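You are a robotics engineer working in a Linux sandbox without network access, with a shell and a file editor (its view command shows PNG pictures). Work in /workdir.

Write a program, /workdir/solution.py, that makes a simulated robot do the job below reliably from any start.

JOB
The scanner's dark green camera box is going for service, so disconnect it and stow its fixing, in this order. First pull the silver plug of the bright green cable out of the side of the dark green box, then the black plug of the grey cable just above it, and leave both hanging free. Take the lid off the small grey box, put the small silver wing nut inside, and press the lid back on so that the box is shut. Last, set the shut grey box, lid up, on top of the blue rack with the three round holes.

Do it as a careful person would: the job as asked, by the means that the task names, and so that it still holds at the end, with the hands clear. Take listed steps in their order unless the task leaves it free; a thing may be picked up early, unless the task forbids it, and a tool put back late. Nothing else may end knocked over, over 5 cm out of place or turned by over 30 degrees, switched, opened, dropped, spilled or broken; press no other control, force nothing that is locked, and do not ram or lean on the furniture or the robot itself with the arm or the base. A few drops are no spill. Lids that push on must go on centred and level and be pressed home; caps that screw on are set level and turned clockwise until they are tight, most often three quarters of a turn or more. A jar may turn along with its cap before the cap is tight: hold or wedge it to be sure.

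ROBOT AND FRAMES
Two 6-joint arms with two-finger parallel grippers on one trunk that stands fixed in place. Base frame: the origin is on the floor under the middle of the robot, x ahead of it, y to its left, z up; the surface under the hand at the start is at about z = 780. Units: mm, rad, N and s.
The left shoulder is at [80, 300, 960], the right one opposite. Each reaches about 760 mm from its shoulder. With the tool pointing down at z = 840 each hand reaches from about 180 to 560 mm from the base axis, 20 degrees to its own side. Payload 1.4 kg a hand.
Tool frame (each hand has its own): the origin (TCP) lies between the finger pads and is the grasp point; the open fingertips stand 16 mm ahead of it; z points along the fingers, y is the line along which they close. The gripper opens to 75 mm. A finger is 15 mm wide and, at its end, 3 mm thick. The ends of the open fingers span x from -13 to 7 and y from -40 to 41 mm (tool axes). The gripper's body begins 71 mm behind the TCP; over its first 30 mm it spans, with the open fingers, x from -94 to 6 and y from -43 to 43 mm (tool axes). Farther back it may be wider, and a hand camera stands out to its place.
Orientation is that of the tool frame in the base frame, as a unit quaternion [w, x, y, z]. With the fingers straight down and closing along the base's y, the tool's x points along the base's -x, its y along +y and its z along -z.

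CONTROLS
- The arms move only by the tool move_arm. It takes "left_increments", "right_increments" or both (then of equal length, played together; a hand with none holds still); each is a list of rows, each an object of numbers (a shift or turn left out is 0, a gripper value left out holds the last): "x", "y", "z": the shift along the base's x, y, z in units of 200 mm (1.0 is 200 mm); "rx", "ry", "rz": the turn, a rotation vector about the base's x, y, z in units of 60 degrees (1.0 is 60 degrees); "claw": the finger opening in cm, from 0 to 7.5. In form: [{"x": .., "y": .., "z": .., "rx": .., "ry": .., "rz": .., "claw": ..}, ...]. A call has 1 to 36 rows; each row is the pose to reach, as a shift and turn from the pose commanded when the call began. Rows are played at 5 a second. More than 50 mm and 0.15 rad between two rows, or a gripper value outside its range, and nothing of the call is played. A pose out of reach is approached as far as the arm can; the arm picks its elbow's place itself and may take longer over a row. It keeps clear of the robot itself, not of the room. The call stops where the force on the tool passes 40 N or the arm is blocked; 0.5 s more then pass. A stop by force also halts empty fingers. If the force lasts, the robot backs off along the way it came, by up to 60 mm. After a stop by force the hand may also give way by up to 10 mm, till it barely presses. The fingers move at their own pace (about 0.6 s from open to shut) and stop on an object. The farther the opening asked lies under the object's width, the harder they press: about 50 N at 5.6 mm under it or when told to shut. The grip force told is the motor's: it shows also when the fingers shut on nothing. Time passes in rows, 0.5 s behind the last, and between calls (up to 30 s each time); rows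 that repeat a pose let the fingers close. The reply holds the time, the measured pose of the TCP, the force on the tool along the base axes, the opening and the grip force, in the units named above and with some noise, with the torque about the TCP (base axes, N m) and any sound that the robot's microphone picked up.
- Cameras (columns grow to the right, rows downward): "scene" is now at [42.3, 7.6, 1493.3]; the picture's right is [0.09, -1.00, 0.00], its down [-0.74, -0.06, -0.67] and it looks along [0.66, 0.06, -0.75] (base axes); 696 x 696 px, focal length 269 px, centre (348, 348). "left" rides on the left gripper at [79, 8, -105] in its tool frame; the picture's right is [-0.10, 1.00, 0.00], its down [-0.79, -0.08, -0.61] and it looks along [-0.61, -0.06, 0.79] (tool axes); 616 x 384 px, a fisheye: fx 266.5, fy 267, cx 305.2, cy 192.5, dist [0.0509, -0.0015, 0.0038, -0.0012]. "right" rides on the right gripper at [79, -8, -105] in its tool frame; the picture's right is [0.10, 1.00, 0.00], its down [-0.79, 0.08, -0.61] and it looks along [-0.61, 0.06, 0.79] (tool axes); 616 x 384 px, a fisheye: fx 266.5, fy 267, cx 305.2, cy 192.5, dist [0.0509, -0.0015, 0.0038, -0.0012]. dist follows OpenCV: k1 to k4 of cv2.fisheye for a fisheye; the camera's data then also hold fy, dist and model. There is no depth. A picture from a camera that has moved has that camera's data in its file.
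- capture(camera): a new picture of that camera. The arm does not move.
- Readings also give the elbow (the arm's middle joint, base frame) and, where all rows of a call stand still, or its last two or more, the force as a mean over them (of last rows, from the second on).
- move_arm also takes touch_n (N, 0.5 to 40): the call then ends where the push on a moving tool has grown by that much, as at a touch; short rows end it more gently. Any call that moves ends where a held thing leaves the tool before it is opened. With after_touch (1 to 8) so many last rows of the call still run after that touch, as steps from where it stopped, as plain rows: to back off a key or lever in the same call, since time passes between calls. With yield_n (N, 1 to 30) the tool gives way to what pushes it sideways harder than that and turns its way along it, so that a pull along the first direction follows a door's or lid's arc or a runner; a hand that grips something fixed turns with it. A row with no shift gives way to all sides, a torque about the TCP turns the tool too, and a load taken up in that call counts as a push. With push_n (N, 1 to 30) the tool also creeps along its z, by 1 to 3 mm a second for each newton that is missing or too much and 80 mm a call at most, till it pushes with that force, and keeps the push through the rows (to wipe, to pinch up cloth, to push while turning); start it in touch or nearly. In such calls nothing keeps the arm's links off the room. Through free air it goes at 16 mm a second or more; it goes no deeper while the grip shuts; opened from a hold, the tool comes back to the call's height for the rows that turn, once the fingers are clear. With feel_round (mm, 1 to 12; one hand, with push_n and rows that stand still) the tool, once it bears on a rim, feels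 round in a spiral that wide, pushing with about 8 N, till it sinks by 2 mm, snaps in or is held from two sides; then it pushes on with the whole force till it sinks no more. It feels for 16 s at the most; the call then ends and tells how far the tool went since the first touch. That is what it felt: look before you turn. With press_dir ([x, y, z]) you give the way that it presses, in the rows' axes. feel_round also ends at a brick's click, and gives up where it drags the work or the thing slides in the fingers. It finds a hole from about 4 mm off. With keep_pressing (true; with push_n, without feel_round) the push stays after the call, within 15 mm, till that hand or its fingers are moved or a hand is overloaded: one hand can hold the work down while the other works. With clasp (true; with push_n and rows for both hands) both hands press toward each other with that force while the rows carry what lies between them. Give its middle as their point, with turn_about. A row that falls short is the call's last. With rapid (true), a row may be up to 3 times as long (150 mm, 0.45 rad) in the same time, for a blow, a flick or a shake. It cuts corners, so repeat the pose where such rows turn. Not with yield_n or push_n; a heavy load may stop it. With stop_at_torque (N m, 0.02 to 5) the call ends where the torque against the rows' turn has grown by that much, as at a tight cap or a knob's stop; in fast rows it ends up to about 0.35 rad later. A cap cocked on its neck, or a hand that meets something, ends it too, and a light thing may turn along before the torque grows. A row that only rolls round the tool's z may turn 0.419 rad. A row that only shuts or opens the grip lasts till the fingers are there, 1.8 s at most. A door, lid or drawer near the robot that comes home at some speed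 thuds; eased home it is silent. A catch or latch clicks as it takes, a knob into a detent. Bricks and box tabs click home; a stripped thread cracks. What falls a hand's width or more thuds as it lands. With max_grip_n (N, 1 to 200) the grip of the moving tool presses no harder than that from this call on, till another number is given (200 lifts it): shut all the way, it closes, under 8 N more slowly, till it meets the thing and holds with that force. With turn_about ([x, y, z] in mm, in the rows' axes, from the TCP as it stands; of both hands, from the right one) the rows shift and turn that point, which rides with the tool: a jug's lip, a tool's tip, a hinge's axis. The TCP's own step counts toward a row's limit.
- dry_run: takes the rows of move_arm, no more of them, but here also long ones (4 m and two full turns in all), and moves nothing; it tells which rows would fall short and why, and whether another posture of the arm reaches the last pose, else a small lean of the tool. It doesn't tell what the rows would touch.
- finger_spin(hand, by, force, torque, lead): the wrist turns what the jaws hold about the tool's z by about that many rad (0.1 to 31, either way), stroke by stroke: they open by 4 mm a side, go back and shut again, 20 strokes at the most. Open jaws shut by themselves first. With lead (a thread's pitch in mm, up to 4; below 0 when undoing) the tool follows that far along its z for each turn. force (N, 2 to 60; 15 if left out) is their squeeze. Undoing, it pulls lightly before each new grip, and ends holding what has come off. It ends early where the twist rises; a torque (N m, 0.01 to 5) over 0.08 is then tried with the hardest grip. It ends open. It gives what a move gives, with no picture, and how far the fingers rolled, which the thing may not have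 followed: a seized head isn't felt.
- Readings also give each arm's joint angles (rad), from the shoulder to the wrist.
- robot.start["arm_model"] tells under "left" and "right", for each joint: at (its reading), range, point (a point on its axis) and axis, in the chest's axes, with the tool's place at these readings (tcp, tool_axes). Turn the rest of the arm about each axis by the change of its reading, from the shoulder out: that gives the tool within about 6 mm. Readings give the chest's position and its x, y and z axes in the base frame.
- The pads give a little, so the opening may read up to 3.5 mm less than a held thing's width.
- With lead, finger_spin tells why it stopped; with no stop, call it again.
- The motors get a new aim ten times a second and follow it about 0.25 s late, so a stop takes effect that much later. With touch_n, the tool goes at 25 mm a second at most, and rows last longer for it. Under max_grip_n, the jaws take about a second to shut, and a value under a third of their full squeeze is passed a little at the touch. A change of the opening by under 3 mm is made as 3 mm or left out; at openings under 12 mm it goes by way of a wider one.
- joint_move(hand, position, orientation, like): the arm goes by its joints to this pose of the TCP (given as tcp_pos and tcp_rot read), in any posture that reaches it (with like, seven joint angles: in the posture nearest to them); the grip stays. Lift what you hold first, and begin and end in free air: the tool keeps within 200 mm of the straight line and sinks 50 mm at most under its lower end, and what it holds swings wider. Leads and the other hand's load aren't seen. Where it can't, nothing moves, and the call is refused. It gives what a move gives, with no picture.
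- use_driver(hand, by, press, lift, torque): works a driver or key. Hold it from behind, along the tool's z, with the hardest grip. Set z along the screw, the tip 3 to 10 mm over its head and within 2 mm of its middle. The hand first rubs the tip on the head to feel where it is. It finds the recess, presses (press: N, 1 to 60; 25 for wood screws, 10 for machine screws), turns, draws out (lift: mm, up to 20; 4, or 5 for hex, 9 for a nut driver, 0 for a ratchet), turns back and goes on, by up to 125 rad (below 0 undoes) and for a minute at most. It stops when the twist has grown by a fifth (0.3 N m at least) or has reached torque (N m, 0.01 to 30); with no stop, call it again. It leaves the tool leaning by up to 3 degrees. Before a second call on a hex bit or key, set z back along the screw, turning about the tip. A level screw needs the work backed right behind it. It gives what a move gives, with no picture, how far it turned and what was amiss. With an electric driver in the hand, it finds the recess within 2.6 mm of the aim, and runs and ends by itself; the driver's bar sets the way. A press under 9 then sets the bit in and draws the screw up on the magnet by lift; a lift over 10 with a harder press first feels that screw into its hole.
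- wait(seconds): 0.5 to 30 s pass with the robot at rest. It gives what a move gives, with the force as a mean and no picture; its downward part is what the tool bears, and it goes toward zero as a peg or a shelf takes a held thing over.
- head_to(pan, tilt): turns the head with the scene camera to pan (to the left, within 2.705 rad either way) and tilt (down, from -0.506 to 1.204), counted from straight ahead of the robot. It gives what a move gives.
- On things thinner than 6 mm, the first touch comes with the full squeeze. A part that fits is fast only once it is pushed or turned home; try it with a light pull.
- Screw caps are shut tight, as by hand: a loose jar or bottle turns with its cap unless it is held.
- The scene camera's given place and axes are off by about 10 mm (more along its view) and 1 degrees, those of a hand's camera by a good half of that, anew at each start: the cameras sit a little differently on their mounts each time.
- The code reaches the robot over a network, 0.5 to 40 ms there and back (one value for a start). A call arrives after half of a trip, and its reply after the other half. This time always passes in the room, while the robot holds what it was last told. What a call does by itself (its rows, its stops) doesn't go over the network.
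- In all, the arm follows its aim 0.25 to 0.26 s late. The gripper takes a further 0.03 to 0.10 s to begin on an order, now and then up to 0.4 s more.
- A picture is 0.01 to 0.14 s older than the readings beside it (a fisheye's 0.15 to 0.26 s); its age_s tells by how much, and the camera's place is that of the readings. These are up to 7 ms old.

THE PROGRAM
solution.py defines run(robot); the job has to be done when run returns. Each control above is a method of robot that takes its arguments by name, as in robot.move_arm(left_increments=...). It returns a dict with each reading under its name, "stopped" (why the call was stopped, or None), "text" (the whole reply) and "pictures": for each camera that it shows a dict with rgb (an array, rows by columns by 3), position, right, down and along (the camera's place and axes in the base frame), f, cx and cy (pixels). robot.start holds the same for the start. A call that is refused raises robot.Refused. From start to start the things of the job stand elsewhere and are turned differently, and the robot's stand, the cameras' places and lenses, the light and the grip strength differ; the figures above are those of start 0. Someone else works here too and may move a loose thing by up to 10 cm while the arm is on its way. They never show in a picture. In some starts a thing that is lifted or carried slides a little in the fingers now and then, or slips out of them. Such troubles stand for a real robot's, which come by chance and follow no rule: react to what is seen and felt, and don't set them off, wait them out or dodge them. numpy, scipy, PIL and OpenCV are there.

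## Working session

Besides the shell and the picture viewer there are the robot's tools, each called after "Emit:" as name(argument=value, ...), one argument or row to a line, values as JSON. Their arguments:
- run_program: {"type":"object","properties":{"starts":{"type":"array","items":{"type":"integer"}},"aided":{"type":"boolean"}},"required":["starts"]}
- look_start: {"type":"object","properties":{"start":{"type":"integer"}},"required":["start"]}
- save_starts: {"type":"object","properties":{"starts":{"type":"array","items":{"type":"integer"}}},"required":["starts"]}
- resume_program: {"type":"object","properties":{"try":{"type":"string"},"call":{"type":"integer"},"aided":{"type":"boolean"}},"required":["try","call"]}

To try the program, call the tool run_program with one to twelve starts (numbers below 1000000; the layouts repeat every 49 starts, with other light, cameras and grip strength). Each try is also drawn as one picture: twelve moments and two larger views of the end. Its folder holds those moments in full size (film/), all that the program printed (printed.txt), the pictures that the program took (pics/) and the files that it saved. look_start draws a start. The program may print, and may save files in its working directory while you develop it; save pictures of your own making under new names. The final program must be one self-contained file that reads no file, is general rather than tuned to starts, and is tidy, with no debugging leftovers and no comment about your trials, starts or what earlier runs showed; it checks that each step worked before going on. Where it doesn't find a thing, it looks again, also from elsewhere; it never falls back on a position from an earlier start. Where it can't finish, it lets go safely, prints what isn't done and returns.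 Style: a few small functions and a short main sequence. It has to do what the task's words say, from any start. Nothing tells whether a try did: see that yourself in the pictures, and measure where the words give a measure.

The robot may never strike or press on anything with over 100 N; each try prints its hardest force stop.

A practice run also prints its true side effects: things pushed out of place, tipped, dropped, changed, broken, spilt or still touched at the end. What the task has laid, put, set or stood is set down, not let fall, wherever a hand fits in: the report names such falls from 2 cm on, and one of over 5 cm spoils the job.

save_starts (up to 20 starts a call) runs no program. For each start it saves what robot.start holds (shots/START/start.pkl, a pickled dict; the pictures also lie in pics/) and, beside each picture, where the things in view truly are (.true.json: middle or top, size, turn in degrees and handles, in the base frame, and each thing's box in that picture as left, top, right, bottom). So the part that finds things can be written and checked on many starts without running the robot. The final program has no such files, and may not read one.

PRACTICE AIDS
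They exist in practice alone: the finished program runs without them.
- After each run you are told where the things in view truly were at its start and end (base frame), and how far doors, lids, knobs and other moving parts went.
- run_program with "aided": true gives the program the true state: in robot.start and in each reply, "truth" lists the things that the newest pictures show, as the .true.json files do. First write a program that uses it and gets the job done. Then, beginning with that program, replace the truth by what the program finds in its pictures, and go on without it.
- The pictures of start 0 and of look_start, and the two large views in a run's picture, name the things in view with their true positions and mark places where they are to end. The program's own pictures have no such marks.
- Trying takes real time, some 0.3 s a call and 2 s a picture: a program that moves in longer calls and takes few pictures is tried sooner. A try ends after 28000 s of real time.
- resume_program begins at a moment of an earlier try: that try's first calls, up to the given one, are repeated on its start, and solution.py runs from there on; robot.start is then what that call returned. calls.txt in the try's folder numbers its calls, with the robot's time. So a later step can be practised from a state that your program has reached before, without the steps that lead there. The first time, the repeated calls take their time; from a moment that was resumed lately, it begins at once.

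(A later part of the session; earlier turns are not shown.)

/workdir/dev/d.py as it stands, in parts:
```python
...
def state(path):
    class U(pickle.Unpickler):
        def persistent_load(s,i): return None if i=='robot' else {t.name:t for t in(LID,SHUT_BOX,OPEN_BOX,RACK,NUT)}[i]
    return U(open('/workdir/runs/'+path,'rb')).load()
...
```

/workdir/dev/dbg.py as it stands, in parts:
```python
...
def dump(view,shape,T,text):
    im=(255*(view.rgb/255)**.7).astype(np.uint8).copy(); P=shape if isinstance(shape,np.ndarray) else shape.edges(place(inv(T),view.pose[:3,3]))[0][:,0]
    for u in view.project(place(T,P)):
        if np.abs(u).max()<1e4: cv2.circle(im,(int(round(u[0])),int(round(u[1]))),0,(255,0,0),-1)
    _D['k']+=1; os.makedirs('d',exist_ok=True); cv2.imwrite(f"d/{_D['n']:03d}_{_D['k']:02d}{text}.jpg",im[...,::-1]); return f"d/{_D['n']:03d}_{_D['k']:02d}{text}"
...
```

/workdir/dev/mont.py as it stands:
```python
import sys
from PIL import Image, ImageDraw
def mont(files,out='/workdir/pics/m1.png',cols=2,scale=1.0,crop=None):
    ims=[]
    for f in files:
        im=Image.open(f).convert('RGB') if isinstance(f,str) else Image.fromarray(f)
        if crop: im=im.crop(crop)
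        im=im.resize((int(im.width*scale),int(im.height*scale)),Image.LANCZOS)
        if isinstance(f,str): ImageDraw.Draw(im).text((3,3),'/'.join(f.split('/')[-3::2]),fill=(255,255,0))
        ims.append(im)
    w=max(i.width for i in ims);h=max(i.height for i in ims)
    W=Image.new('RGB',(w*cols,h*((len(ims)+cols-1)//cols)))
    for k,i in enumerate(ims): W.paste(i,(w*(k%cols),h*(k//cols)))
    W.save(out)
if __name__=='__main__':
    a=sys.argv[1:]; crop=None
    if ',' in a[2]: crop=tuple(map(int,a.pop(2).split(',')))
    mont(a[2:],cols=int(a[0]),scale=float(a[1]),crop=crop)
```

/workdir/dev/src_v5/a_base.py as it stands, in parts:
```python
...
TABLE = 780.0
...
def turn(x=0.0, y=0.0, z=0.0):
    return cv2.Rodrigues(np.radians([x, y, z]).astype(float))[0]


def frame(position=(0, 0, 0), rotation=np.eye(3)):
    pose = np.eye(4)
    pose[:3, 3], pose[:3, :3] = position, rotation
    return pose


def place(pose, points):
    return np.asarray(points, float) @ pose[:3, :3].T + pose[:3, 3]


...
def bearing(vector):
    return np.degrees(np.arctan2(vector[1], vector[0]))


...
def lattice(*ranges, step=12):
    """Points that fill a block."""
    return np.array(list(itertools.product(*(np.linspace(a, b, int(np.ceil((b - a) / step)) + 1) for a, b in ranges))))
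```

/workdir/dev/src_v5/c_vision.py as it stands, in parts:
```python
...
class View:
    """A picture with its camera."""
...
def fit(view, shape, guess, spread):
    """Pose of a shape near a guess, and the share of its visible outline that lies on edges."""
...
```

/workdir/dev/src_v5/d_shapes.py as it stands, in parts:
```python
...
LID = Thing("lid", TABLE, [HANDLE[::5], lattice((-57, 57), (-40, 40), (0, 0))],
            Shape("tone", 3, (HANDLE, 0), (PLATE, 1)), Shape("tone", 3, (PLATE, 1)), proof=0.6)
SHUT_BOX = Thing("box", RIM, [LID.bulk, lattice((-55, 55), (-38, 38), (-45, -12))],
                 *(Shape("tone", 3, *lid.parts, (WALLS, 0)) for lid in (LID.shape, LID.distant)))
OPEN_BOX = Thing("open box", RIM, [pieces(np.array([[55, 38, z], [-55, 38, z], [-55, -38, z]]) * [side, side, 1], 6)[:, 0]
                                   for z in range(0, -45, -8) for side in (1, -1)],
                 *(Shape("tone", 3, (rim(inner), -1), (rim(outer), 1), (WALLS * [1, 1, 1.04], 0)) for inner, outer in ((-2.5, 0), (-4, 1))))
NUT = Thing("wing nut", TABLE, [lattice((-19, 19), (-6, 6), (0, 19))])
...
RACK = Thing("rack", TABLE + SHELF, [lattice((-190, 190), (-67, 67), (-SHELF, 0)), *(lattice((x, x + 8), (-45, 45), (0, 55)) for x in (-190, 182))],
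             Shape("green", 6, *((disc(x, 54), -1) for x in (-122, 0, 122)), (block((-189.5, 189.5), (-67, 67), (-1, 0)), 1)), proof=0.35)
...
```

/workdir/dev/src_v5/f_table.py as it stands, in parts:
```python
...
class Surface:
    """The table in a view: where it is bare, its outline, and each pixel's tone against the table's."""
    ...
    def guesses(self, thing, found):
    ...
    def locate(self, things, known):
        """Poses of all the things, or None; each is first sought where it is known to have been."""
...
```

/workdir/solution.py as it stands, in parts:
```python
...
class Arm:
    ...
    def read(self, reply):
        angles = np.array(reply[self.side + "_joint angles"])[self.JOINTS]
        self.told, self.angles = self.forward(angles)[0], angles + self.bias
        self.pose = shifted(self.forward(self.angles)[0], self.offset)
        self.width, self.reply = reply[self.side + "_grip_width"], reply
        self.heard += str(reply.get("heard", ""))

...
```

```bash
cd /workdir; cat src/j_box.py src/k_run.py; cat dev/dbg.py dev/b.sh dev/r.sh dev/d.py dev/ed.py
```

```text
# ---------------------------------------------------------------- the box and the nut

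def brace(helper, gap=0.0):
    """The pose, in the box's frame, in which a shut hand bears on the box's end wall."""
    return frame(rotation=turn(z=90 - 90 * helper.sign)) @ frame([-55 - gap, 0, -22], pointing(0, 55, 90 * helper.sign)) @ frame([0, 0, -15])


def opening_plans(scene, room):
    """Ways to grip the box and to stand it where the other hand can brace it."""
    box = scene.poses[SHUT_BOX]
    for hand, point in itertools.product(scene.hands, scene.spots):
        helper = scene.other(hand)
        spot = frame([*point[:2], RIM], turn(z=helper.yaw_to(point) + 90 - 90 * helper.sign))
        cost = (2 * room.crowding(spot, SHUT_BOX.bulk) + norm(change(box, spot)[0]) / 150
                + max(helper.distance_to(spot) - 580, 0) / 25 + 2 * (hand is not scene.nearest(scene.poses[RACK])))
        for yaw, lean in itertools.product((90, 270), (10, 20, 30, 40, 50)):
            stances = [(helper, spot @ brace(helper)), (hand, box @ handle(yaw, lean)),
                       (hand, spot @ handle(90, lean)), (helper, spot @ brace(helper, 45))]
            yield cost + (lean / 10 - 2) ** 2, stances, (hand, yaw, lean, spot)


def prise(scene, hand):
    """The other hand holds the box down by the friction on its wall while this one pulls the lid up."""
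    helper, box, grasp = scene.other(hand), hand.pose @ hand.held, hand.pose
    helper.forget(doubt=16)
    travel(scene, helper, raised(box @ brace(helper, 50), 75))
    helper.sight(SHUT_BOX, box, SHUT_BOX.distant)
    helper.grip(0)
    stance, hand.heard = box @ brace(helper), ""
    helper.reach(box @ brace(helper, 8), 10, 2)
    helper.move(stance, 4)
    with suppress(Failed):
        for push in itertools.takewhile(lambda _: "pop" not in hand.heard, (4, 7, *range(9, 19))):
            force, tip = box[:3, :3] @ [helper.sign, 0, -0.52] * push, place(stance, [0, 0, 15])
            play({hand: hand.aim_for(grasp, -force, tip), helper: helper.aim_for(stance, force, tip)}, 5)
    if "pop" in hand.heard:
        scene.loose.add(LID)
    play({hand: hand.aim_for(raised(grasp, 35)), helper: helper.aim_for(stance @ frame([0, 0, -60]))}, 10)
    helper.move(raised(stance @ frame([0, 0, -90]), 30), 20)
    helper.forget()
    scene.park(helper)


def lid_plans(scene, hand, room):
    for point, aside in itertools.product(scene.spots, (0, -30, 30)):
        spot = frame([*point[:2], LID.level], turn(z=hand.yaw_to(point) + aside + 90 - bearing(hand.held[1, :3])))
        cost = 3 * room.crowding(spot, LID.bulk) + norm(point - hand.pose[:3, 3]) / 100
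        yield cost, [(hand, spot @ inv(hand.held))], spot


def open_box(scene):
    """Takes the lid off and lays it on the table."""
    scene.survey()
    if LID in scene.poses:
        return
    room = scene.room(SHUT_BOX)
    hand, yaw, lean, spot = room.cheapest(opening_plans(scene, room))
    scene.poses[SHUT_BOX] = scene.poses[SHUT_BOX] @ frame(rotation=turn(z=yaw - 90))
    take(scene, hand, SHUT_BOX, 90, lean)
    if not stands_open(scene, hand):
        set_down(scene, hand, spot)
        hand.move(raised(hand.pose, 2))
        prise(scene, hand)
        if not stands_open(scene, hand):
            raise Failed("the lid stayed on")
    room = scene.room(LID)
    set_down(scene, hand, room.cheapest(lid_plans(scene, hand, room)))
    hand.release()


def hover(scene, hand, pose):
    travel(scene, hand, frame([*pose[:2, 3], TABLE + 115], pointing(hand.yaw_to(pose[:3, 3]), 10)))


def peer(scene, hand):
    """Looks into the open box and tells whether a small thing stands out on its floor."""
    box = scene.poses[OPEN_BOX]
    scene.park(scene.other(hand))
    hover(scene, hand, box)
    return glint(hand.sight(OPEN_BOX, box), box) > 0.33


def stowed(scene):
    scene.survey()
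    return OPEN_BOX in scene.poses and peer(scene, scene.nearest(scene.poses[OPEN_BOX]))


def seek_nut(scene):
    """Looks closely at one speck after another, by choice with a hand that reaches the box too; gives hand and pose."""
    for surface in scene.surfaces():
        if scene.take_in(surface) and OPEN_BOX in scene.poses:
            for speck in scene.specks[:3]:
                hand = min(scene.hands, key=lambda hand: max(hand.distance_to(speck), min(hand.distance_to(scene.box()), 630)))
                peer(scene, hand)
                hover(scene, hand, speck)
                nut = find_nut(hand.look(), speck[:3, 3], 40)
                if nut is not None:
                    return hand, nut
                scene.park(hand)
    raise Failed("the wing nut is not to be seen")


def pinch(yaw, lean):
    """The tool's pose on the nut, with the fingertips just off the table."""
    return frame([0, 0, 7], pointing(yaw, lean)) @ frame([0, 0, -12])


def nut_plans(scene, hand, room):
    """Ways to grip the nut and to stand it in the box or, failing that, where the other hand can fetch it."""
    halfway = min(map(frame, scene.spots), key=lambda spot: room.crowding(spot, NUT.bulk) + max(
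        either.distance_to(spot) for either in scene.hands) / 10)
    turns = {0: 0, 15: 1, 165: 1, 30: 3, 150: 3, 90: 6}
    for yaw, flip, lean, angle in itertools.product(turns, (0, 180), (5, 15, 25, 33, 40), range(0, 360, 15)):
        for cost, spot in ((0, raised(scene.poses[OPEN_BOX], -43)), (60, halfway)):
            grasp, bed = pinch(yaw + flip, lean), spot @ frame(rotation=turn(z=angle))
            yield cost + turns[yaw] + (lean / 10 - 1.5) ** 2, [(hand, scene.poses[NUT] @ grasp), (hand, bed @ grasp)], (grasp, bed)


def carry_nut(scene):
    """Finds the nut, picks it up and sets it down again; tells whether that was in the box."""
    hand, nut = seek_nut(scene)
    room, scene.poses[NUT] = scene.room(NUT), nut
    grasp, bed = room.cheapest(nut_plans(scene, hand, room), 45)
    travel(scene, hand, raised(nut @ grasp, 55))
    seen = find_nut(hand.look(), nut[:3, 3], 20)
    if seen is None:
        raise Failed("the wing nut is not where it was seen")
    nut[:3, 3] = seen[:3, 3]
    hand.grip(52)
    hand.reach(raised(nut @ grasp, 22), 15, 2)
    hand.lower(nut @ grasp, 1)
    hand.close_on(NUT, inv(grasp), (1, 42))
    scene.loose.add(NUT)
    hand.lift()
    set_down(scene, hand, bed)
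    hand.release(hand.width + 12)
    return bed[2, 3] > TABLE


def stow_nut(scene):
    if NUT in scene.loose and stowed(scene):
        return
    if not (any(carry_nut(scene) for _ in scene.hands) and stowed(scene)):
        raise Failed("the wing nut is not in the box")


def grasps(scene, thing, leans):
    for hand, yaw, lean in itertools.product(scene.hands, (90, 270, 0, 180), leans):
        yield (lean / 10 - 2) ** 2 + 6 * (yaw % 180 == 0), (hand, scene.poses[thing] @ handle(yaw, lean)), (hand, yaw, lean)


def closing_plans(scene, thing, box):
    for (cost, stance, (hand, yaw, lean)), flip in itertools.product(grasps(scene, thing, (10, 20, 30, 40, 50)), (0, 180)):
        seat = box @ frame(rotation=turn(z=flip))
        yield cost, [stance, (hand, seat @ handle(yaw, lean))], (hand, yaw, lean, seat)


def press_lid(scene, hand):
    """Lays the lid on the rim and presses on its middle, harder and harder until it snaps in or begins to slide."""
    box, hand.heard = scene.poses[OPEN_BOX], ""
    seat = box @ inv(hand.held)
    hand.reach(raised(seat, 10), 6, 1.2)
    sag = hand.sag
    hand.reach(raised(seat, 2), 6, 1.2)
    with suppress(Failed):
        for push in (2, *range(4, 29, 4)):
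            if "snap" not in hand.heard and norm(change(hand.pose, seat)[0][:2]) < 7:
                play({hand: hand.aim_for(seat, -UP * push, box[:3, 3])}, 6)
    hand.sag = sag
    hand.move(seat, 8)
    if "snap" in hand.heard:
        scene.loose.discard(LID)


def shut_box(scene):
    """Fetches the lid, sets it on the box centred and level, presses it home and tries it by lifting."""
    scene.survey()
    lid, box = (LID, OPEN_BOX) if LID in scene.poses else (SHUT_BOX, SHUT_BOX)
    hand, yaw, lean, seat = scene.room(lid, box).cheapest(closing_plans(scene, lid, scene.poses[box]))
    take(scene, hand, lid, yaw, lean)
    if lid is LID:
        scene.poses[box] = seat
        hand.lift()
        travel(scene, hand, raised(seat @ inv(hand.held), 35))
    presses = 0
    while stands_open(scene, hand) and presses < 4:
        press_lid(scene, hand)
        presses += 1
    if hand.load is LID and LID in scene.loose:
        raise Failed("the lid did not go home")
    scene.loose.discard(LID)
    hand.load, scene.poses = SHUT_BOX, {RACK: scene.poses[RACK], SHUT_BOX: scene.box()}
    set_down(scene, hand, scene.box())
    hand.release()


def shelving_plans(scene):
    """Ways to grip the box and to stand it on a web of the rack, by choice lengthwise across it."""
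    places = list(itertools.product(WEBS, range(-36, 37, 12), range(0, 360, 10)))
    for cost, stance, (hand, yaw, lean) in grasps(scene, SHUT_BOX, (10, 20, 30, 40, 48, 56, 64)):
        for web, aside, angle in places:
            spot = scene.poses[RACK] @ frame([web, aside, RIM - TABLE], turn(z=angle))
            if (spot[:3, :3] @ turn(z=yaw - hand.yaw_to(spot[:3, 3])))[0, 0] > 0.7:
                yield (cost + aside ** 2 / 40 + 5 * np.cos(np.radians(angle)) ** 2,
                       [(hand, spot @ handle(yaw, lean)), stance], (hand, yaw, lean, spot))


def on_web(scene, box):
    x, y, _ = place(inv(scene.poses[RACK]), box[:3, 3])
    return abs(y) < 47 and min(abs(x - web) for web in WEBS) < 22


def shelved(scene):
    """Looks whether the shut box stands on a web of the rack."""
    scene.survey()
    if SHUT_BOX not in scene.poses:
        raise Failed("the box is not shut")
    return on_web(scene, scene.box())


def shelve_box(scene):
    """The empty hand first learns where it truly is above the rack; then it fetches the box and stands it there."""
    if shelved(scene):
        return
    hand, yaw, lean, spot = scene.room(SHUT_BOX).cheapest(shelving_plans(scene))
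    rack, grasp = scene.poses[RACK], handle(yaw, lean)
    travel(scene, hand, raised(spot @ grasp, 50))
    hand.sight(RACK, rack)
    spot, learnt = hand.within_reach(spot @ grasp) @ inv(grasp), (hand.offset, hand.bias)
    if not on_web(scene, spot):
        raise Failed("the rack is out of reach")
    take(scene, hand, SHUT_BOX, yaw, lean)
    hand.lift()
    hand.assume(*learnt)
    travel(scene, hand, raised(spot @ inv(hand.held), 25))
    seen, quality = fit(scene.look(scene.ahead()), RACK.shape, rack, (40, 40, 1, 0.5, 0.5, 10))
    if quality > 0.6 and norm(change(rack, seen)[0]) > 20:
        raise Failed("the rack is not where it was seen")
    set_down(scene, hand, spot)
    hand.release()
    if not shelved(scene):
        raise Failed("the box does not stand well on the rack")


# ---------------------------------------------------------------- the job

TRIES = 8
STEPS = [("find the camera box", see_scanner),
         ("pull the silver plug", lambda scene: unplug(scene, "silver")),
         ("pull the black plug", lambda scene: unplug(scene, "black")),
         ("take the lid off the box", open_box),
         ("put the wing nut in the box", stow_nut),
         ("press the lid on", shut_box),
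         ("set the box on the rack", shelve_box)]


def attempt(scene, what, step):
    try:
        step(scene)
        return True
    except (Failed, scene.robot.Refused) as trouble:
        print(f"Could not {what}: {trouble}")
        return False


def persist(scene, what, step):
    """Tries a step until it has worked, with the hands emptied and drawn back after each failure."""
    for _ in range(TRIES):
        if attempt(scene, what, step):
            return True
        if scene.scanner is not None and not any(attempt(scene, "let go", let_go) for _ in range(3)):
            break
    return False


def run(robot):
    scene = Scene(robot)
    for done, (what, step) in enumerate(STEPS):
        if not persist(scene, what, step):
            print("Not done:", "; ".join(what for what, _ in STEPS[done:]))
            return
    print("The job is done.")


# ======== development hooks
import pickle, time, os, sys, traceback
np.set_printoptions(precision=1,suppress=True,linewidth=200)
_T0=time.process_time(); _D={'n':0,'clock':0,'truth':[],'k':0}
def log(*a):
    with open('log.txt','a') as f: print(f"[{_D['n']} {_D['clock']:.0f}s]",*a,file=f)
def pr(T): return f"{T[:3,3]} {Rotation.from_matrix(T[:3,:3]).as_euler('xyz',degrees=True)}"
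_NAMES={'parts box':'box','parts box lid':'lid','wing nut':'nut','blue component rack':'rack'}
class Proxy:
    def __init__(s,r): s._r=r; s.start=r.start; s.Refused=r.Refused
    def __getattr__(s,name):
        f=getattr(s._r,name)
        def g(**k):
            _D['n']+=1; r=f(**k); _D['clock']=r.get('clock',_D['clock'])
            if name=='move_arm':
                with open('moves.txt','a') as fm:
                    for sd in('left','right'):
                        if sd+'_increments' in k: print(_D['n'],sd[0],len(k[sd+'_increments']),' '.join(f'{x:.3f}' for i,x in enumerate(r[sd+'_joint angles']) if i!=2),'|',*[round(x) for x in r[sd+'_tcp_pos']],'| F',*[round(x) for x in r[sd+'_contact_force']],'w',r[sd+'_grip_width'],sys._getframe(2).f_code.co_name,sys._getframe(3).f_code.co_name,sys._getframe(4).f_code.co_name,file=fm)
            if r.get('stopped') or 'heard' in r or 'out of reach' in r['text']: log('   note',r.get('stopped'),r.get('heard'),[x[:30] for x in r if 'out of' in x])
            if name=='capture': os.makedirs('d',exist_ok=True); pickle.dump({**list(r['pictures'].values())[0],'truth':r.get('truth')},open(f"d/{_D['n']:03d}.pic",'wb'))
            if name=='capture' and 'truth' in r:
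                t=' | '.join(f"{_NAMES[t['name']]} {[round(c) for c in t['centre']]} {t.get('yaw')} {t.get('tilt')}" for t in r['truth'] if t['name'] in _NAMES and (t['name'],tuple(t['centre']),t.get('yaw'),t.get('tilt')) not in _D['truth'])
                _D['truth']+=[(t['name'],tuple(t['centre']),t.get('yaw'),t.get('tilt')) for t in r['truth'] if t['name'] in _NAMES]
                if t: log('   TRUE',t)
            return r
        return g
def dump(view,shape,T,text):
    im=(255*(view.rgb/255)**.7).astype(np.uint8).copy(); P=shape if isinstance(shape,np.ndarray) else shape.edges(place(inv(T),view.pose[:3,3]))[0][:,0]
    for u in view.project(place(T,P)):
        if np.abs(u).max()<1e4: cv2.circle(im,(int(round(u[0])),int(round(u[1]))),0,(255,0,0),-1)
    _D['k']+=1; os.makedirs('d',exist_ok=True); cv2.imwrite(f"d/{_D['n']:03d}_{_D['k']:02d}{text}.jpg",im[...,::-1]); return f"d/{_D['n']:03d}_{_D['k']:02d}{text}"
_SH={id(s):t.name.replace(" ","") for t in(LID,SHUT_BOX,OPEN_BOX,RACK) for s in(t.shape,t.distant)}; _SH[id(SCANNER)]='scanner'
_fit=fit
def fit(view,shape,guess,spread):
    T,q=_fit(view,shape,guess,spread)
    if id(shape) in _SH:
        n=_SH[id(shape)]; log('  fit',sys._getframe(1).f_code.co_name,n,f'q={q:.2f}',*change(guess,T),'at',T[:3,3].round(),round(bearing(T[:3,0])))
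        f=dump(view,shape,T,n); pickle.dump(dict(pose=view.pose,nan=np.packbits(np.isnan(view.channels['tone'])),guess=guess,spread=spread,T=T,q=q,who=sys._getframe(1).f_code.co_name),open(f+'.pkl','wb'))
    return T,q
_fn=find_bore
def find_bore(view,near,span):
    T,s=_fn(view,near,span); log('  nut',f's={s:.2f}',T[:3,3]-near,'at',T[:3,3].round(),round(bearing(T[:3,0])))
    f=dump(view,np.array([[0,0,9],[17,0,19],[-17,0,19],[25,0,19],[-25,0,19]]),T,'nut'); pickle.dump(dict(pose=view.pose,nan=np.packbits(np.isnan(view.channels['tone'])),guess=near,spread=span,T=T,q=s,who=''),open(f+'.pkl','wb')); return T,s
def _short(x):
    if isinstance(x,Hand): return x.side
    if isinstance(x,Thing): return x.name
    if isinstance(x,np.ndarray) and x.shape==(4,4): return pr(x)
    if isinstance(x,tuple): return '('+', '.join(map(_short,x))+')'
    return f'{x:.2f}' if isinstance(x,(float,np.floating)) else str(x) if isinstance(x,(int,str,np.bool_)) else ''
def _trace(owner,name):
    f=getattr(owner,name) if owner else globals()[name]
    def g(*a,**k):
        t=time.process_time(); r=f(*a,**k); h=[x for x in a if isinstance(x,Hand)]
        log(' ',name,*filter(None,map(_short,a)),'->',_short(r),*(['| now',pr(h[0].pose),'w',h[0].width] if h and name!='sight' else []),*(['| off',*change(h[0].told,h[0].pose)] if name=='sight' else []),f'cpu {time.process_time()-t:.1f}' if time.process_time()-t>2 else '')
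        return r
    setattr(owner,name,g) if owner else globals().__setitem__(name,g)
for _o,_n in ((Room,'cheapest'),(Hand,'sight'),(Hand,'close_on'),(Hand,'release'),(None,'stands_open'),(None,'set_down'),(None,'prise'),(Scene,'take_in'),(None,'glint'),(None,'find_nut')): _trace(_o,_n)
class _P(pickle.Pickler):
    def persistent_id(s,o):
        if isinstance(o,Proxy): return 'robot'
        if isinstance(o,Thing): return o.name
        if o is Scene or o is Hand: return o.__name__
_attempt=attempt
def attempt(scene,what,step):
    log('STEP',what)
    if what!='let go': _P(open(f"state_{_D['n']}.pkl",'wb')).dump((what,{**scene.__dict__,'hands':[{**h.__dict__,'reply':{}} for h in scene.hands]}))
    def logged(s):
        try: step(s)
        except Exception as e: log('FAILED',repr(e),[f.name for f in traceback.extract_tb(e.__traceback__) if f.name not in('g','logged')]); raise
    return _attempt(scene,what,logged)
_run=run
def run(robot):
    robot=Proxy(robot)
    if not RESUME: _run(robot)
    else:
        u=pickle.Unpickler(open(f'/workdir/runs/{RESUME[0]}/state_{RESUME[1]}.pkl','rb'))
        class U(pickle.Unpickler):
            def persistent_load(s,i): return robot if i=='robot' else {t.name:t for t in(LID,SHUT_BOX,OPEN_BOX,RACK,NUT)}[i]
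        what,d=U(open(f'/workdir/runs/{RESUME[0]}/state_{RESUME[1]}.pkl','rb')).load(); _D['n']=RESUME[1]
        scene=Scene.__new__(Scene); scene.__dict__.update(d); scene.hands=[Hand.__new__(Hand) for _ in range(2)]
        for h,x in zip(scene.hands,d['hands']): h.__dict__.update(x)
        for w,step in STEPS[[w for w,_ in STEPS].index(what):][:RESUME[2] if len(RESUME)>2 else 9]:
            if not persist(scene,w,step): print('gave up',w); break
    if 'truth' in robot.start: robot.capture(camera='scene')
    log('END cpu',round(time.process_time()-_T0))
TRIES=5
def rel(hand,goal=None,tag=''):
    r=hand.robot.capture(camera=hand.side); p=hand.pose[:3,3]
    b,l=[min([t for t in r['truth'] if t['name']==n] or [None],key=lambda t:t and norm(t['centre']-p)) for n in('parts box','parts box lid')]
    log('REL',tag,*(change(goal,hand.pose) if goal is not None else []),'|',(np.array(l['centre'])-b['centre'],l['yaw']-b['yaw'],l['tilt'],b['tilt'],b['centre']) if b and l else None)
_prise=prise
def prise(scene,hand):
    global play; helper=scene.other(hand)
    _P(open(f"prise_{_D['n']}.pkl",'wb')).dump([{**h.__dict__,'reply':{k:v for k,v in h.reply.items() if k!='pictures'}} for h in (hand,helper)])
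    box=hand.pose@hand.held; g=hand.pose; p0=play; rows=[]
    def pl(aims,*a,**k):
        p0(aims,*a,**k)
        if len(aims)==2: rows.append(np.r_[place(inv(hand.pose@hand.held)@helper.pose,[0,0,15])+[55*helper.sign,0,22],(inv(box)@hand.pose@hand.held)[[0,2],3]])
    play=pl
    try: return _prise(scene,hand)
    finally: play=p0; log('BRACE',len(rows)-1,*[''.join(f'{x:.0f},' for x in r) for r in rows[:-1]])
def hands_at(robot,path):
    class U(pickle.Unpickler):
        def persistent_load(s,i): return robot if i=='robot' else {t.name:t for t in(LID,SHUT_BOX,OPEN_BOX,RACK,NUT)}[i]
    H=[Hand.__new__(Hand) for _ in range(2)]
    for h,x in zip(H,U(open('/workdir/runs/'+path,'rb')).load()): h.__dict__.update(x)
    return H
_press=press_lid
def press_lid(scene,hand):
    rc=hand.reach; n=[]
    def reach(g,*a): rc(g,*a); n.append(1); len(n)==2 and log('REL',change(g,hand.pose)[0].round())
    hand.reach=reach
    try: _press(scene,hand)
    finally: del hand.reach
DROP={}
_move=Arm.move
def _mv(self,*a,**k):
    _move(self,*a,**k); n=getattr(self.load,'name',None)
    if n in DROP:
        DROP[n]-=1
        if DROP[n]==0: log('DROP',pr(self.pose)); self.grip(70); self.grip(0); raise Failed('dropped')
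Arm.move=_mv
#!/bin/bash
cd /workdir; cat src/*.py dev/dbg.py > solution.py; echo "RESUME=${1:-None}" >> solution.py; python3 -c "exec(open('solution.py').read())"
#!/bin/bash
for d in /workdir/runs/$1_start*; do echo -n "== ${d##*start}: "; grep -h "note\|FAILED\|END\|glint\|BRACE\|REL\|sight rack\|shelve_box rack\|DROP" $d/log.txt | grep -v "^.*\]   sight" | sed -E 's/ +/ /g; s/ [0-9]+s\]/]/; s/.*note None (pop|snap) \[\]/\1/; s/.*BRACE ([0-9]+).*/B\1/; s/.*glint .*-> /g/; s/; the commanded pose is now the measured one//; s/stopped in row//; s/.*REL //; s/.*fit (sight|shelve_box) rack q=([^ ]*) (\[[^]]*\]).*/rack \2 \3/; s/FAILED Failed\((.*)\) \[.*/F \1/; s/a move ended early: //; s/the force on the tool passed.*stop\)/FORCE/; s/\.[0-9]?([] ])/\1/g; s/-0/0/g' | cut -c1-110 | tr '\n' ' '; echo; done
import pickle, os, sys, glob, json, time; sys.path.insert(0,'/workdir/dev')
for _f in sorted(glob.glob('/workdir/src/*.py'))+['/workdir/dev/x.py']: exec(compile(open(_f).read(),_f,'exec'))
from mont import mont
def draw(view,items,scale=2,gamma=0.65,crop=None,text=''):
    im=cv2.resize((255*(view.rgb/255)**gamma).astype(np.uint8),None,fx=scale,fy=scale,interpolation=cv2.INTER_CUBIC)
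    for (sh,T),c in zip(items,((255,0,0),(0,255,0),(255,255,0),(0,255,255),(255,0,255))*3):
        P=place(T,sh.edges(place(inv(T),view.pose[:3,3]))[0][:,0] if hasattr(sh,'edges') else sh)
        for u in (view.project(P)+.5)*scale-.5:
            if np.abs(u).max()<1e4: cv2.circle(im,(int(round(u[0])),int(round(u[1]))),1 if scale>=2 else 0,c,-1)
    if crop:
        if len(crop)==2:
            sh,T=items[0]; P=place(T,sh.edges(place(inv(T),view.pose[:3,3]))[0][:,0] if hasattr(sh,'edges') else sh); m=view.project(P).mean(0)
            x=int(np.clip(m[0]-crop[0]/2,0,view.rgb.shape[1]-crop[0])); y=int(np.clip(m[1]-crop[1]/2,0,view.rgb.shape[0]-crop[1])); crop=(x,y,x+crop[0],y+crop[1])
        a=[int(c*scale) for c in crop]; im=im[a[1]:a[3],a[0]:a[2]].copy()
    cv2.putText(im,text,(3,12),0,.42,(255,255,0),1)
    return im
def shot(i): return pickle.load(open(f'/workdir/shots/{i}/start.pkl','rb')), json.load(open(f'/workdir/shots/{i}/pics/000_scene.true.json'))['things']
def bundle(views,make,par,psig,spans=(6,4,3,2,2),research=True):
    """views: list of [view, guess, spread, offset]; make(par)->list of shapes"""
    par=np.array(par,float); p0=par.copy()
    for it,span in enumerate(spans):
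        C=[]
        shs=make(par); ds=[make(par+np.eye(len(par))[k]*.05) for k in range(len(par))]
        H=np.diag(1/np.array(psig,float)**2); g=H@(p0-par); back=[]
        for V in views:
            v,G,sp,off=V
            if off is None or (research and it<2): off=V[3]=search(v,shs[0],G,np.array(sp,float),np.random.default_rng(0))
            T=nudged(G,off); eye=place(inv(T),v.pose[:3,3]); A=[];B=[];r=[]
            for si,sh in enumerate(shs):
                E,sg=sh.edges(eye); px,n=v.drawn(place(T,E)); st=np.arange(-span,span+.1,.25)[:,None]
                c=signed(v.contrast(sh.channel,px+st[...,None]*n,n),sg); pk=c[1:-1]*(c[1:-1]>=np.maximum(c[2:],c[:-2])); k=np.argmax(pk*np.exp(-.5*(st[1:-1]/span)**2),0)
                w=np.clip(pk[k,np.arange(len(E))]/.04-.5,0,1); d=st[1:-1][k][:,0]; w=w/np.sqrt(1+(d*3/span)**2)
                P=np.vstack([p for p,_ in sh.parts]); Jp=[]
                own=[]
                for e in E:
                    t=unit(e[1]-e[0]); s=(P-e[0])@t; dd=norm(P-e[0]-s[:,None]*t,axis=1)
                    own.append((np.argmin(dd+1e3*(s>0)),np.argmin(dd+1e3*(s<=0))))
                own=np.array(own); la=norm(P[own[:,0]]-E[:,0],axis=1); lb=norm(P[own[:,1]]-E[:,0],axis=1); f=(la/(la+lb+1e-9))[:,None]
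                for dsh in ds:
                    D=np.vstack([p for p,_ in dsh[si].parts])-P
                    Jp.append(((v.project(place(T,E[:,0]+D[own[:,0]]*(1-f)+D[own[:,1]]*f))-px)*n).sum(1)/.05)
                Jo=[((v.project(place(nudged(G,off+np.eye(6)[k]*.01),E[:,0]))-px)*n).sum(1)/.01 for k in range(6)]
                A.append(np.array(Jp).T*w[:,None]);B.append(np.array(Jo).T*w[:,None]);r.append(d*w)
            A=np.vstack(A+[np.zeros((6,len(par)))]);B=np.vstack(B+[np.diag(1/np.array(sp,float))]);r=np.concatenate(r+[-off/sp])
            Bi=np.linalg.pinv(B); Ar=A-B@(Bi@A); H+=Ar.T@Ar; g+=Ar.T@r; back.append((V,Bi,A,r))
        dp=np.linalg.solve(H,g); par+=dp
        for V,Bi,A,r in back: V[3]=V[3]+Bi@(r-A@dp)
        print(span,par,np.mean([np.std(b[3]) for b in back]).round(2))
    return par
def loadpic(f):
    from PIL import Image
    p=json.load(open(f.rsplit('.',1)[0]+'.json')); p['rgb']=np.array(Image.open(f).convert('RGB')); return p
def surveys():
    out=[]
    for d in sorted(glob.glob('/workdir/runs/0[12]*/log.pkl')):
        if int(d.split('/')[3][:3])>=15:
            for tag,r in pickle.load(open(d,'rb')):
                if tag=='survey': out.append((d.split('/')[3],r['pictures']['scene'],r['truth']))
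    return out+[(f's{i}',shot(i)[0]['pictures']['scene'],shot(i)[1]) for i in range(35)]
def fits(pattern):
    """recorded fits: yields (file, view, record)"""
    for f in sorted(glob.glob('/workdir/runs/'+pattern+'.pkl')):
        run=f.split('/d/')[0]; n=int(f.split('/d/')[1][:3]); r=pickle.load(open(f,'rb'))
        try: p=pickle.load(open(f'{run}/d/{n:03d}.pic','rb'))
        except FileNotFoundError:
            caps=[int(l.split()[0]) for l in open(run+'/calls.txt') if 'capture' in l]
            if n not in caps: continue
            p=loadpic([g for g in sorted(glob.glob(run+'/pics/*.png')) if '/000_' not in g][caps.index(n)])
        v=View(p,r['pose']); m=np.unpackbits(r['nan'])[:v.rgb[...,0].size].reshape(v.rgb.shape[:2])>0
        for c in v.channels.values(): c[m]=np.nan
        yield f[14:-4],v,r
def state(path):
    class U(pickle.Unpickler):
        def persistent_load(s,i): return None if i=='robot' else {t.name:t for t in(LID,SHUT_BOX,OPEN_BOX,RACK,NUT)}[i]
    return U(open('/workdir/runs/'+path,'rb')).load()
def chart(d,text=''):
    im=np.full((400,620,3),255,np.uint8)
    def put(P,c,r):
        for p in np.reshape(P,(-1,3)): cv2.circle(im,(int(350-p[1]/2),int(520-p[0]/2)),r,c,-1)
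    put(d['clutter'],(0,0,0),0); put(d['spots'],(0,180,0),1); put(place(d['scanner'],SCANNER_BULK)[place(d['scanner'],SCANNER_BULK)[:,2]<900],(200,100,0),1)
    for t,T in d['poses'].items(): put(place(T,t.bulk),(0,0,255),0)
    put([s[:3,3] for s in d['specks']],(255,0,0),2); cv2.putText(im,text,(3,12),0,.45,(0,0,0),1); return im
def tile(ims,cols):
    from PIL import Image
    h,w=max(i.shape[0] for i in ims),max(i.shape[1] for i in ims); W=Image.new('RGB',(w*cols,h*-(-len(ims)//cols)))
    for k,im in enumerate(ims): W.paste(Image.fromarray(np.ascontiguousarray(im)),(k%cols*w,k//cols*h))
    W.save('/workdir/pics/m1.png')
import glob
def sub(a,b,all=False):
    fs=[f for f in glob.glob('/workdir/src/*.py') if a in open(f).read()]
    assert len(fs)==1 or (all and fs),(fs,a)
    for f in fs:
        s=open(f).read(); assert all or s.count(a)==1,(s.count(a),a); open(f,'w').write(s.replace(a,b))
def between(a,z,b):
    fs=[f for f in glob.glob('/workdir/src/*.py') if a in open(f).read()]; assert len(fs)==1,(fs,a)
    s=open(fs[0]).read(); i=s.index(a); j=s.index(z,i+1) if z else len(s); open(fs[0],'w').write(s[:i]+b+s[j:])
```

```bash
cd /workdir; cat src/*.py > solution.py; python3 -c "exec(open('solution.py').read())"; cat dev/heads.py dev/sp.py; cat dev/l.sh dev/pv.py; nproc
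```

```text
import pickle,os
exec(open('/workdir/dev/d.py').read())
from multiprocessing import Pool
def job(d):
    out=[]; seen=set(); known={}
    st=sorted(glob.glob(d+'/state_*.pkl'),key=lambda f:int(f.split('_')[-1][:-4]))
    if len(st)<2: return out
    try: sc=state(st[1][14:])[1]['scanner']
    except Exception as e: return out
    seeds=place(frame(sc[:3,3]*[1,1,0],turn(z=bearing(sc[:3,0])+30)),lattice((-280,-100),(-350,0),(TABLE,TABLE)))
    for f in sorted(glob.glob(d+'/d/*.pic'))[:-1]:
        if os.path.getsize(f)<1e6: continue
        p=pickle.load(open(f,'rb')); T=p['truth'] or []
        n=[t for t in T if t['name']=='wing nut' and 780<t['centre'][2]<792]; rk=[t for t in T if 'component rack' in t['name']]
        if not n or not rk: continue
        key=tuple(tuple(np.round(t['centre'])) for t in T if t['name'] in('wing nut','parts box'))
        if key in seen: continue
        seen.add(key); su=Surface(View(p),seeds)
        found=(len(seen)>1 and su.locate((RACK,LID,OPEN_BOX),known)) or su.locate((RACK,SHUT_BOX),known)
        if found:
            known=found; out.append(dict(f=f,seeds=seeds,scanner=sc,found={k.name:v for k,v in found.items()},nut=np.array(n[0]['centre'])+[*(found[RACK][:2,3]-rk[0]['centre'][:2]),0]))
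    return out
if __name__=='__main__':
    old=pickle.load(open('/workdir/dev/heads.pkl','rb')) if os.path.exists('/workdir/dev/heads.pkl') else []
    R=old+sum(Pool(2).map(job,sorted(glob.glob('/workdir/runs/'+sys.argv[1]))),[])
    pickle.dump(R,open('/workdir/dev/heads.pkl','wb')); print(len(R))
exec(open('/workdir/dev/d.py').read())
TH={t.name:t for t in(LID,SHUT_BOX,OPEN_BOX,RACK,NUT)}
R=pickle.load(open('/workdir/dev/heads.pkl','rb')); o=[]; ims=[]
for i,r in enumerate(R):
    v=View(pickle.load(open(r['f'],'rb'))); su=Surface(v,r['seeds']); found={TH[k]:p for k,p in r['found'].items()}
    sp=[s for s in su.specks(found) if np.hypot(s[0,3]-80,abs(s[1,3])-300)<690]; d=[norm(s[:2,3]-r['nut'][:2]) for s in sp]; k=next((j for j,x in enumerate(d) if x<35),-1)
    if k or len(sp)>1: o.append(f'{i}:{k}/{len(sp)}')
    for j,s in enumerate(sp):
        if j!=k:
            u=v.project(s[:3,3]).round().astype(int).clip(16,680); im=np.ascontiguousarray(cv2.resize((255*(v.rgb[u[1]-16:u[1]+16,u[0]-16:u[0]+16]/255)**.7).astype(np.uint8),(96,96),interpolation=cv2.INTER_CUBIC))
            cv2.putText(im,f'{i}:{j}',(1,10),0,.35,(255,255,0),1); ims.append(im)
print(*o); tile(ims,13)
#!/bin/bash
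# usage: l.sh run from-pattern [n]
sed -n "/$2/,\$p" /workdir/runs/$1/log.txt | grep -v "fit locate\|fit <gen\|take_in -> True\|  sight \|  release" | sed -E 's/\[ +/[/g; s/ +\]/]/g; s/\. /  /g; s/\.\]/]/g; s/ +/ /g; s/ cpu [0-9.]+$//; s/-0([] ])/0\1/g' | cut -c1-170 | head -${3:-60}
import sys; sys.path.insert(0,'/workdir/dev')
from mont import *
import numpy as np, cv2
a=sys.argv[1:]; crop=None
if ',' in a[2]: crop=tuple(map(int,a.pop(2).split(',')))
ims=[]
for f in a[2:]:
    im=Image.open(f).convert('RGB')
    if crop: im=im.crop(crop)
    im=(255*(np.array(im)/255)**.65).astype(np.uint8); im=cv2.resize(im,None,fx=float(a[1]),fy=float(a[1]),interpolation=cv2.INTER_AREA if float(a[1])<1 else cv2.INTER_CUBIC)
    cv2.putText(im,f.replace('runs/','').replace('/pics','').replace('.png','').replace('.jpg','')[-40:],(3,12),0,.4,(255,255,0),1); ims.append(im)
mont(ims,cols=int(a[0]))
2
```

Emit:
run_program(
  starts=[27],
)

```text
start 27: the program ran to its end; ended at 332 s after 255 calls; force stops 0; side effects: none; picture: runs/055_start27/film.png
truly, at the start (base frame, mm): data plug middle [600.0, 226.0, 1226.0], turned -120.0 degrees; trigger plug middle [609.0, 231.0, 1268.0], turned -120.0 degrees; parts box middle [332.0, -50.0, 802.0], turned -90.0 degrees; wing nut middle [310.0, 147.0, 790.0], turned -72.0 degrees; blue component rack middle [569.0, -143.0, 830.0], turned 119.0 degrees; parts box lid middle [332.0, 400.0, 835.0], turned -90.0 degrees; parts box middle [332.0, 400.0, 802.0], turned -90.0 degrees; parts box lid middle [332.0, -50.0, 835.0], turned -90.0 degrees; black scanner lead middle [712.0, 447.0, 937.0]; spray can button middle [605.0, 615.0, 927.0], slid to -0.0 (shut 0.0, open 4.0); matting spray can middle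 [605.0, 615.0, 848.0], turned -90.0 degrees; black link cable middle [657.0, 389.0, 1161.0]; green data cable middle [604.0, 291.0, 1241.0]; camera box data socket middle [629.0, 209.0, 1226.0], slid to -0.0 (shut 0.0, open 0.0); grey trigger cable middle [604.0, 282.0, 1270.0]
truly, at the end (base frame, mm): data plug middle [602.0, 245.0, 1178.0], turned -129.0 degrees; trigger plug middle [602.0, 238.0, 1238.0], turned -130.0 degrees; parts box middle [608.0, -193.0, 848.0], turned -102.0 degrees; blue component rack middle [569.0, -143.0, 830.0], turned 119.0 degrees; parts box lid middle [332.0, 400.0, 835.0], turned -90.0 degrees; parts box middle [332.0, 400.0, 802.0], turned -90.0 degrees; gauge block middle [370.0, 770.0, 794.0], turned -85.0 degrees; gauge block middle [370.0, 835.0, 791.0], turned -89.0 degrees; gauge block tray middle [370.0, 835.0, 784.0], turned -90.0 degrees
truly, parts that move: spray can button slides from 0 (shut) to 4 (open) mm: -0 at the start, -0 to -0 on the way, -0 at the end; camera box data socket slides from 0 (shut) to 0 (open) mm: -0 at the start, -0 to -0 on the way, 0 at the end; camera box trigger socket slides from 0 (shut) to 0 (open) mm: 0 at the start, 0 to 0 on the way, 0 at the end
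The job is done.
```

View /workdir/runs/055_start27/film.png

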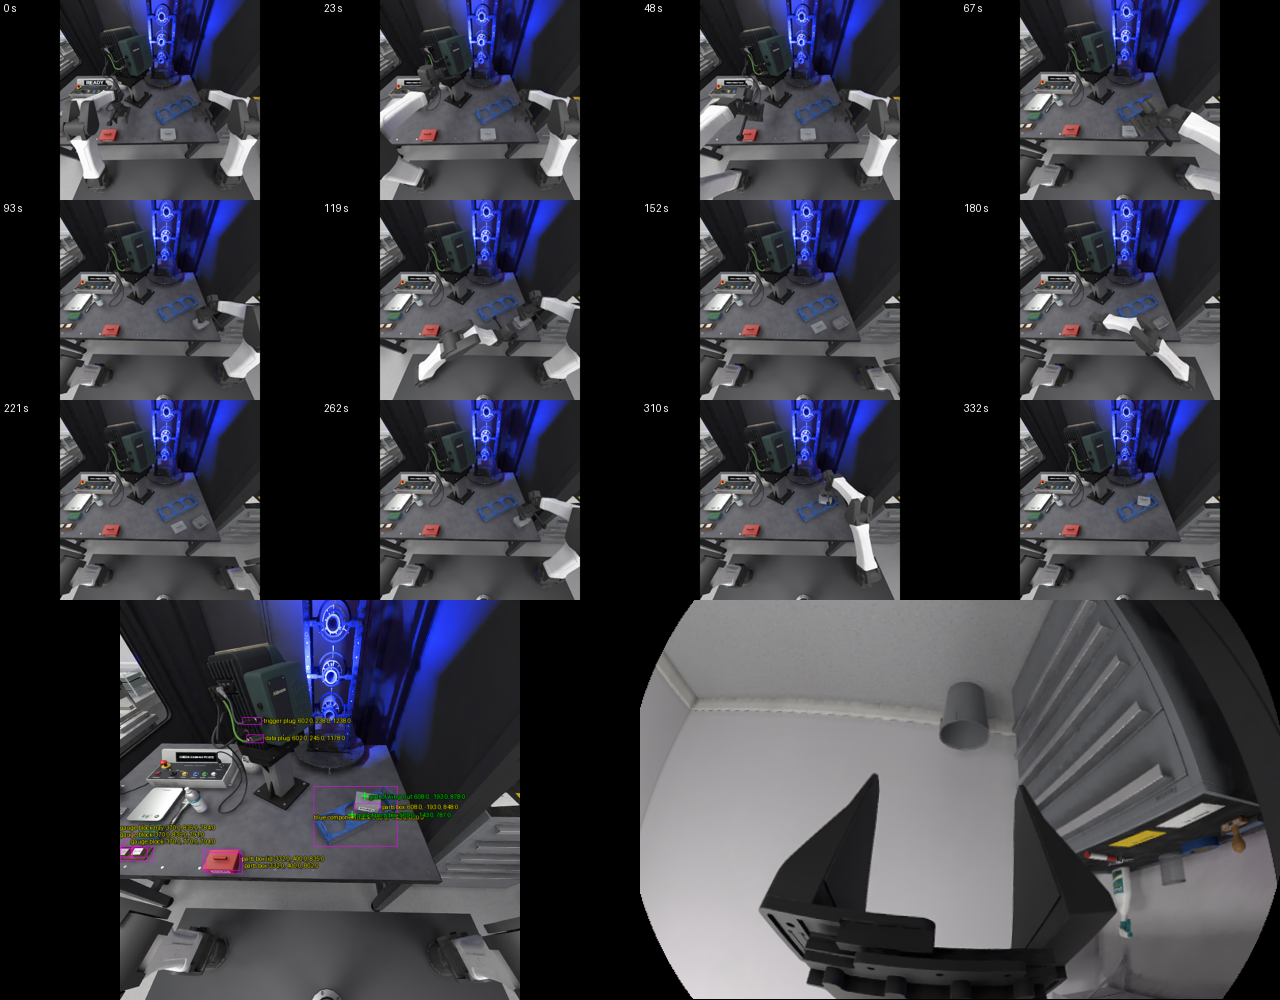

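```bash
cd /workdir; ls runs/055_start27 runs/055_start27/film; ls runs/055_start27/pics | tail -4; f=$(ls runs/055_start27/pics/*scene.png | tail -1); rm -f pics/m1.png; python3 dev/pv.py 1 4 300,290,520,440 $f
```

```text
runs/055_start27:
calls.txt
film
film.png
pics
printed.txt
solution.py

runs/055_start27/film:
00_0s.png
01_23s.png
02_48s.png
03_67s.png
04_93s.png
05_119s.png
06_152s.png
07_180s.png
08_221s.png
09_262s.png
10_310s.png
11_332s.png
274_scene.json
274_scene.png
291_scene.json
291_scene.png
```

View /workdir/pics/m1.png

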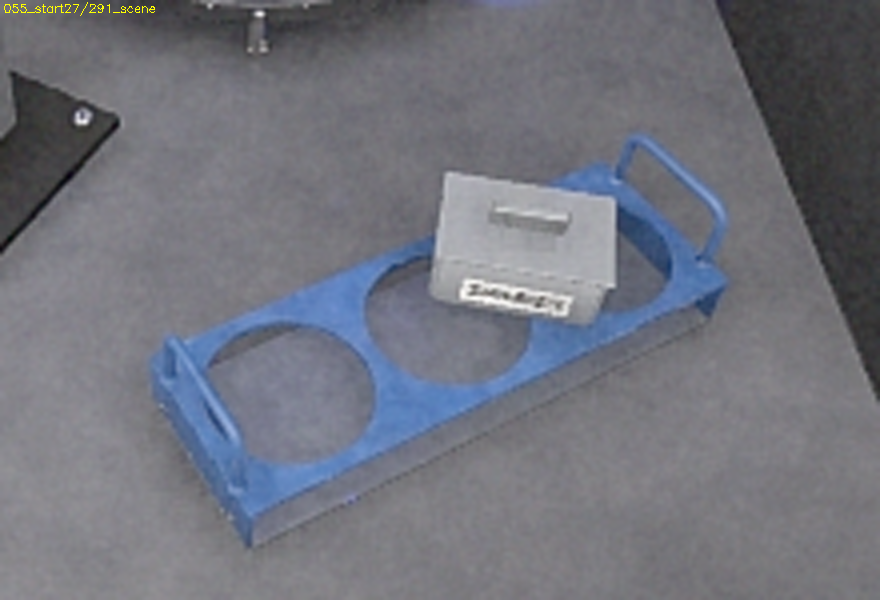

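```bash
cd /workdir; cat > dev/lc.py <<'E'
exec(open('/workdir/dev/d.py').read())
from multiprocessing import Pool
TH={t.name:t for t in(LID,SHUT_BOX,OPEN_BOX,RACK,NUT)}
def job(d):
    out=[]; seen=set()
    st=sorted(glob.glob(d+'/state_*.pkl'),key=lambda f:int(f.split('_')[-1][:-4]))
    sc=state(st[1][14:])[1]['scanner']
    seeds=place(frame(sc[:3,3]*[1,1,0],turn(z=bearing(sc[:3,0])+30)),lattice((-280,-100),(-350,0),(TABLE,TABLE)))
    for f in sorted(glob.glob(d+'/d/*.pic'))[:-1]:
        if os.path.getsize(f)<1e6: continue
        recs=[pickle.load(open(g,'rb')) for g in glob.glob(f[:-4]+'_*.pkl')]
        if not any(r['who']=='locate' for r in recs): continue
        p=pickle.load(open(f,'rb')); T=p['truth'] or []
        key=tuple(tuple(np.round(np.array(t['centre'])/5)) for t in T if t['name'] in('parts box lid','parts box'))
        if key in seen: continue
        seen.add(key); su=Surface(View(p),seeds); found=su.locate((RACK,),{})
        if not found: print('no rack',f); continue
        rk=[t for t in T if 'component rack' in t['name']]; off=np.r_[found[RACK][:2,3]-rk[0]['centre'][:2],0] if rk else np.zeros(3)
        fs=[]
        for thing in (LID,OPEN_BOX,SHUT_BOX):
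            sp=np.ptp(thing.bulk[:,0])/10
            for g in su.guesses(thing,found):
                pose,q=fit(su.view,thing.distant,g,(sp,sp,1,.5,.5,10)); fs.append((thing.name,g,pose,q))
        out.append(dict(f=f,seeds=seeds,scanner=sc,rack=found[RACK],off=off,truth=[t for t in T if 'parts box' in t['name']],fits=fs))
    return out
if __name__=='__main__':
    R=sum(Pool(2).map(job,sorted(glob.glob('/workdir/runs/05[34]_*')),1),[])
    pickle.dump(R,open('/workdir/dev/lc.pkl','wb')); print(len(R))
E
time OMP_NUM_THREADS=1 OPENBLAS_NUM_THREADS=1 python3 dev/lc.py
```

```text
Still running in the background as job /tmp/bash_jobs.1000/f76229edfbec (pid 9211).
```

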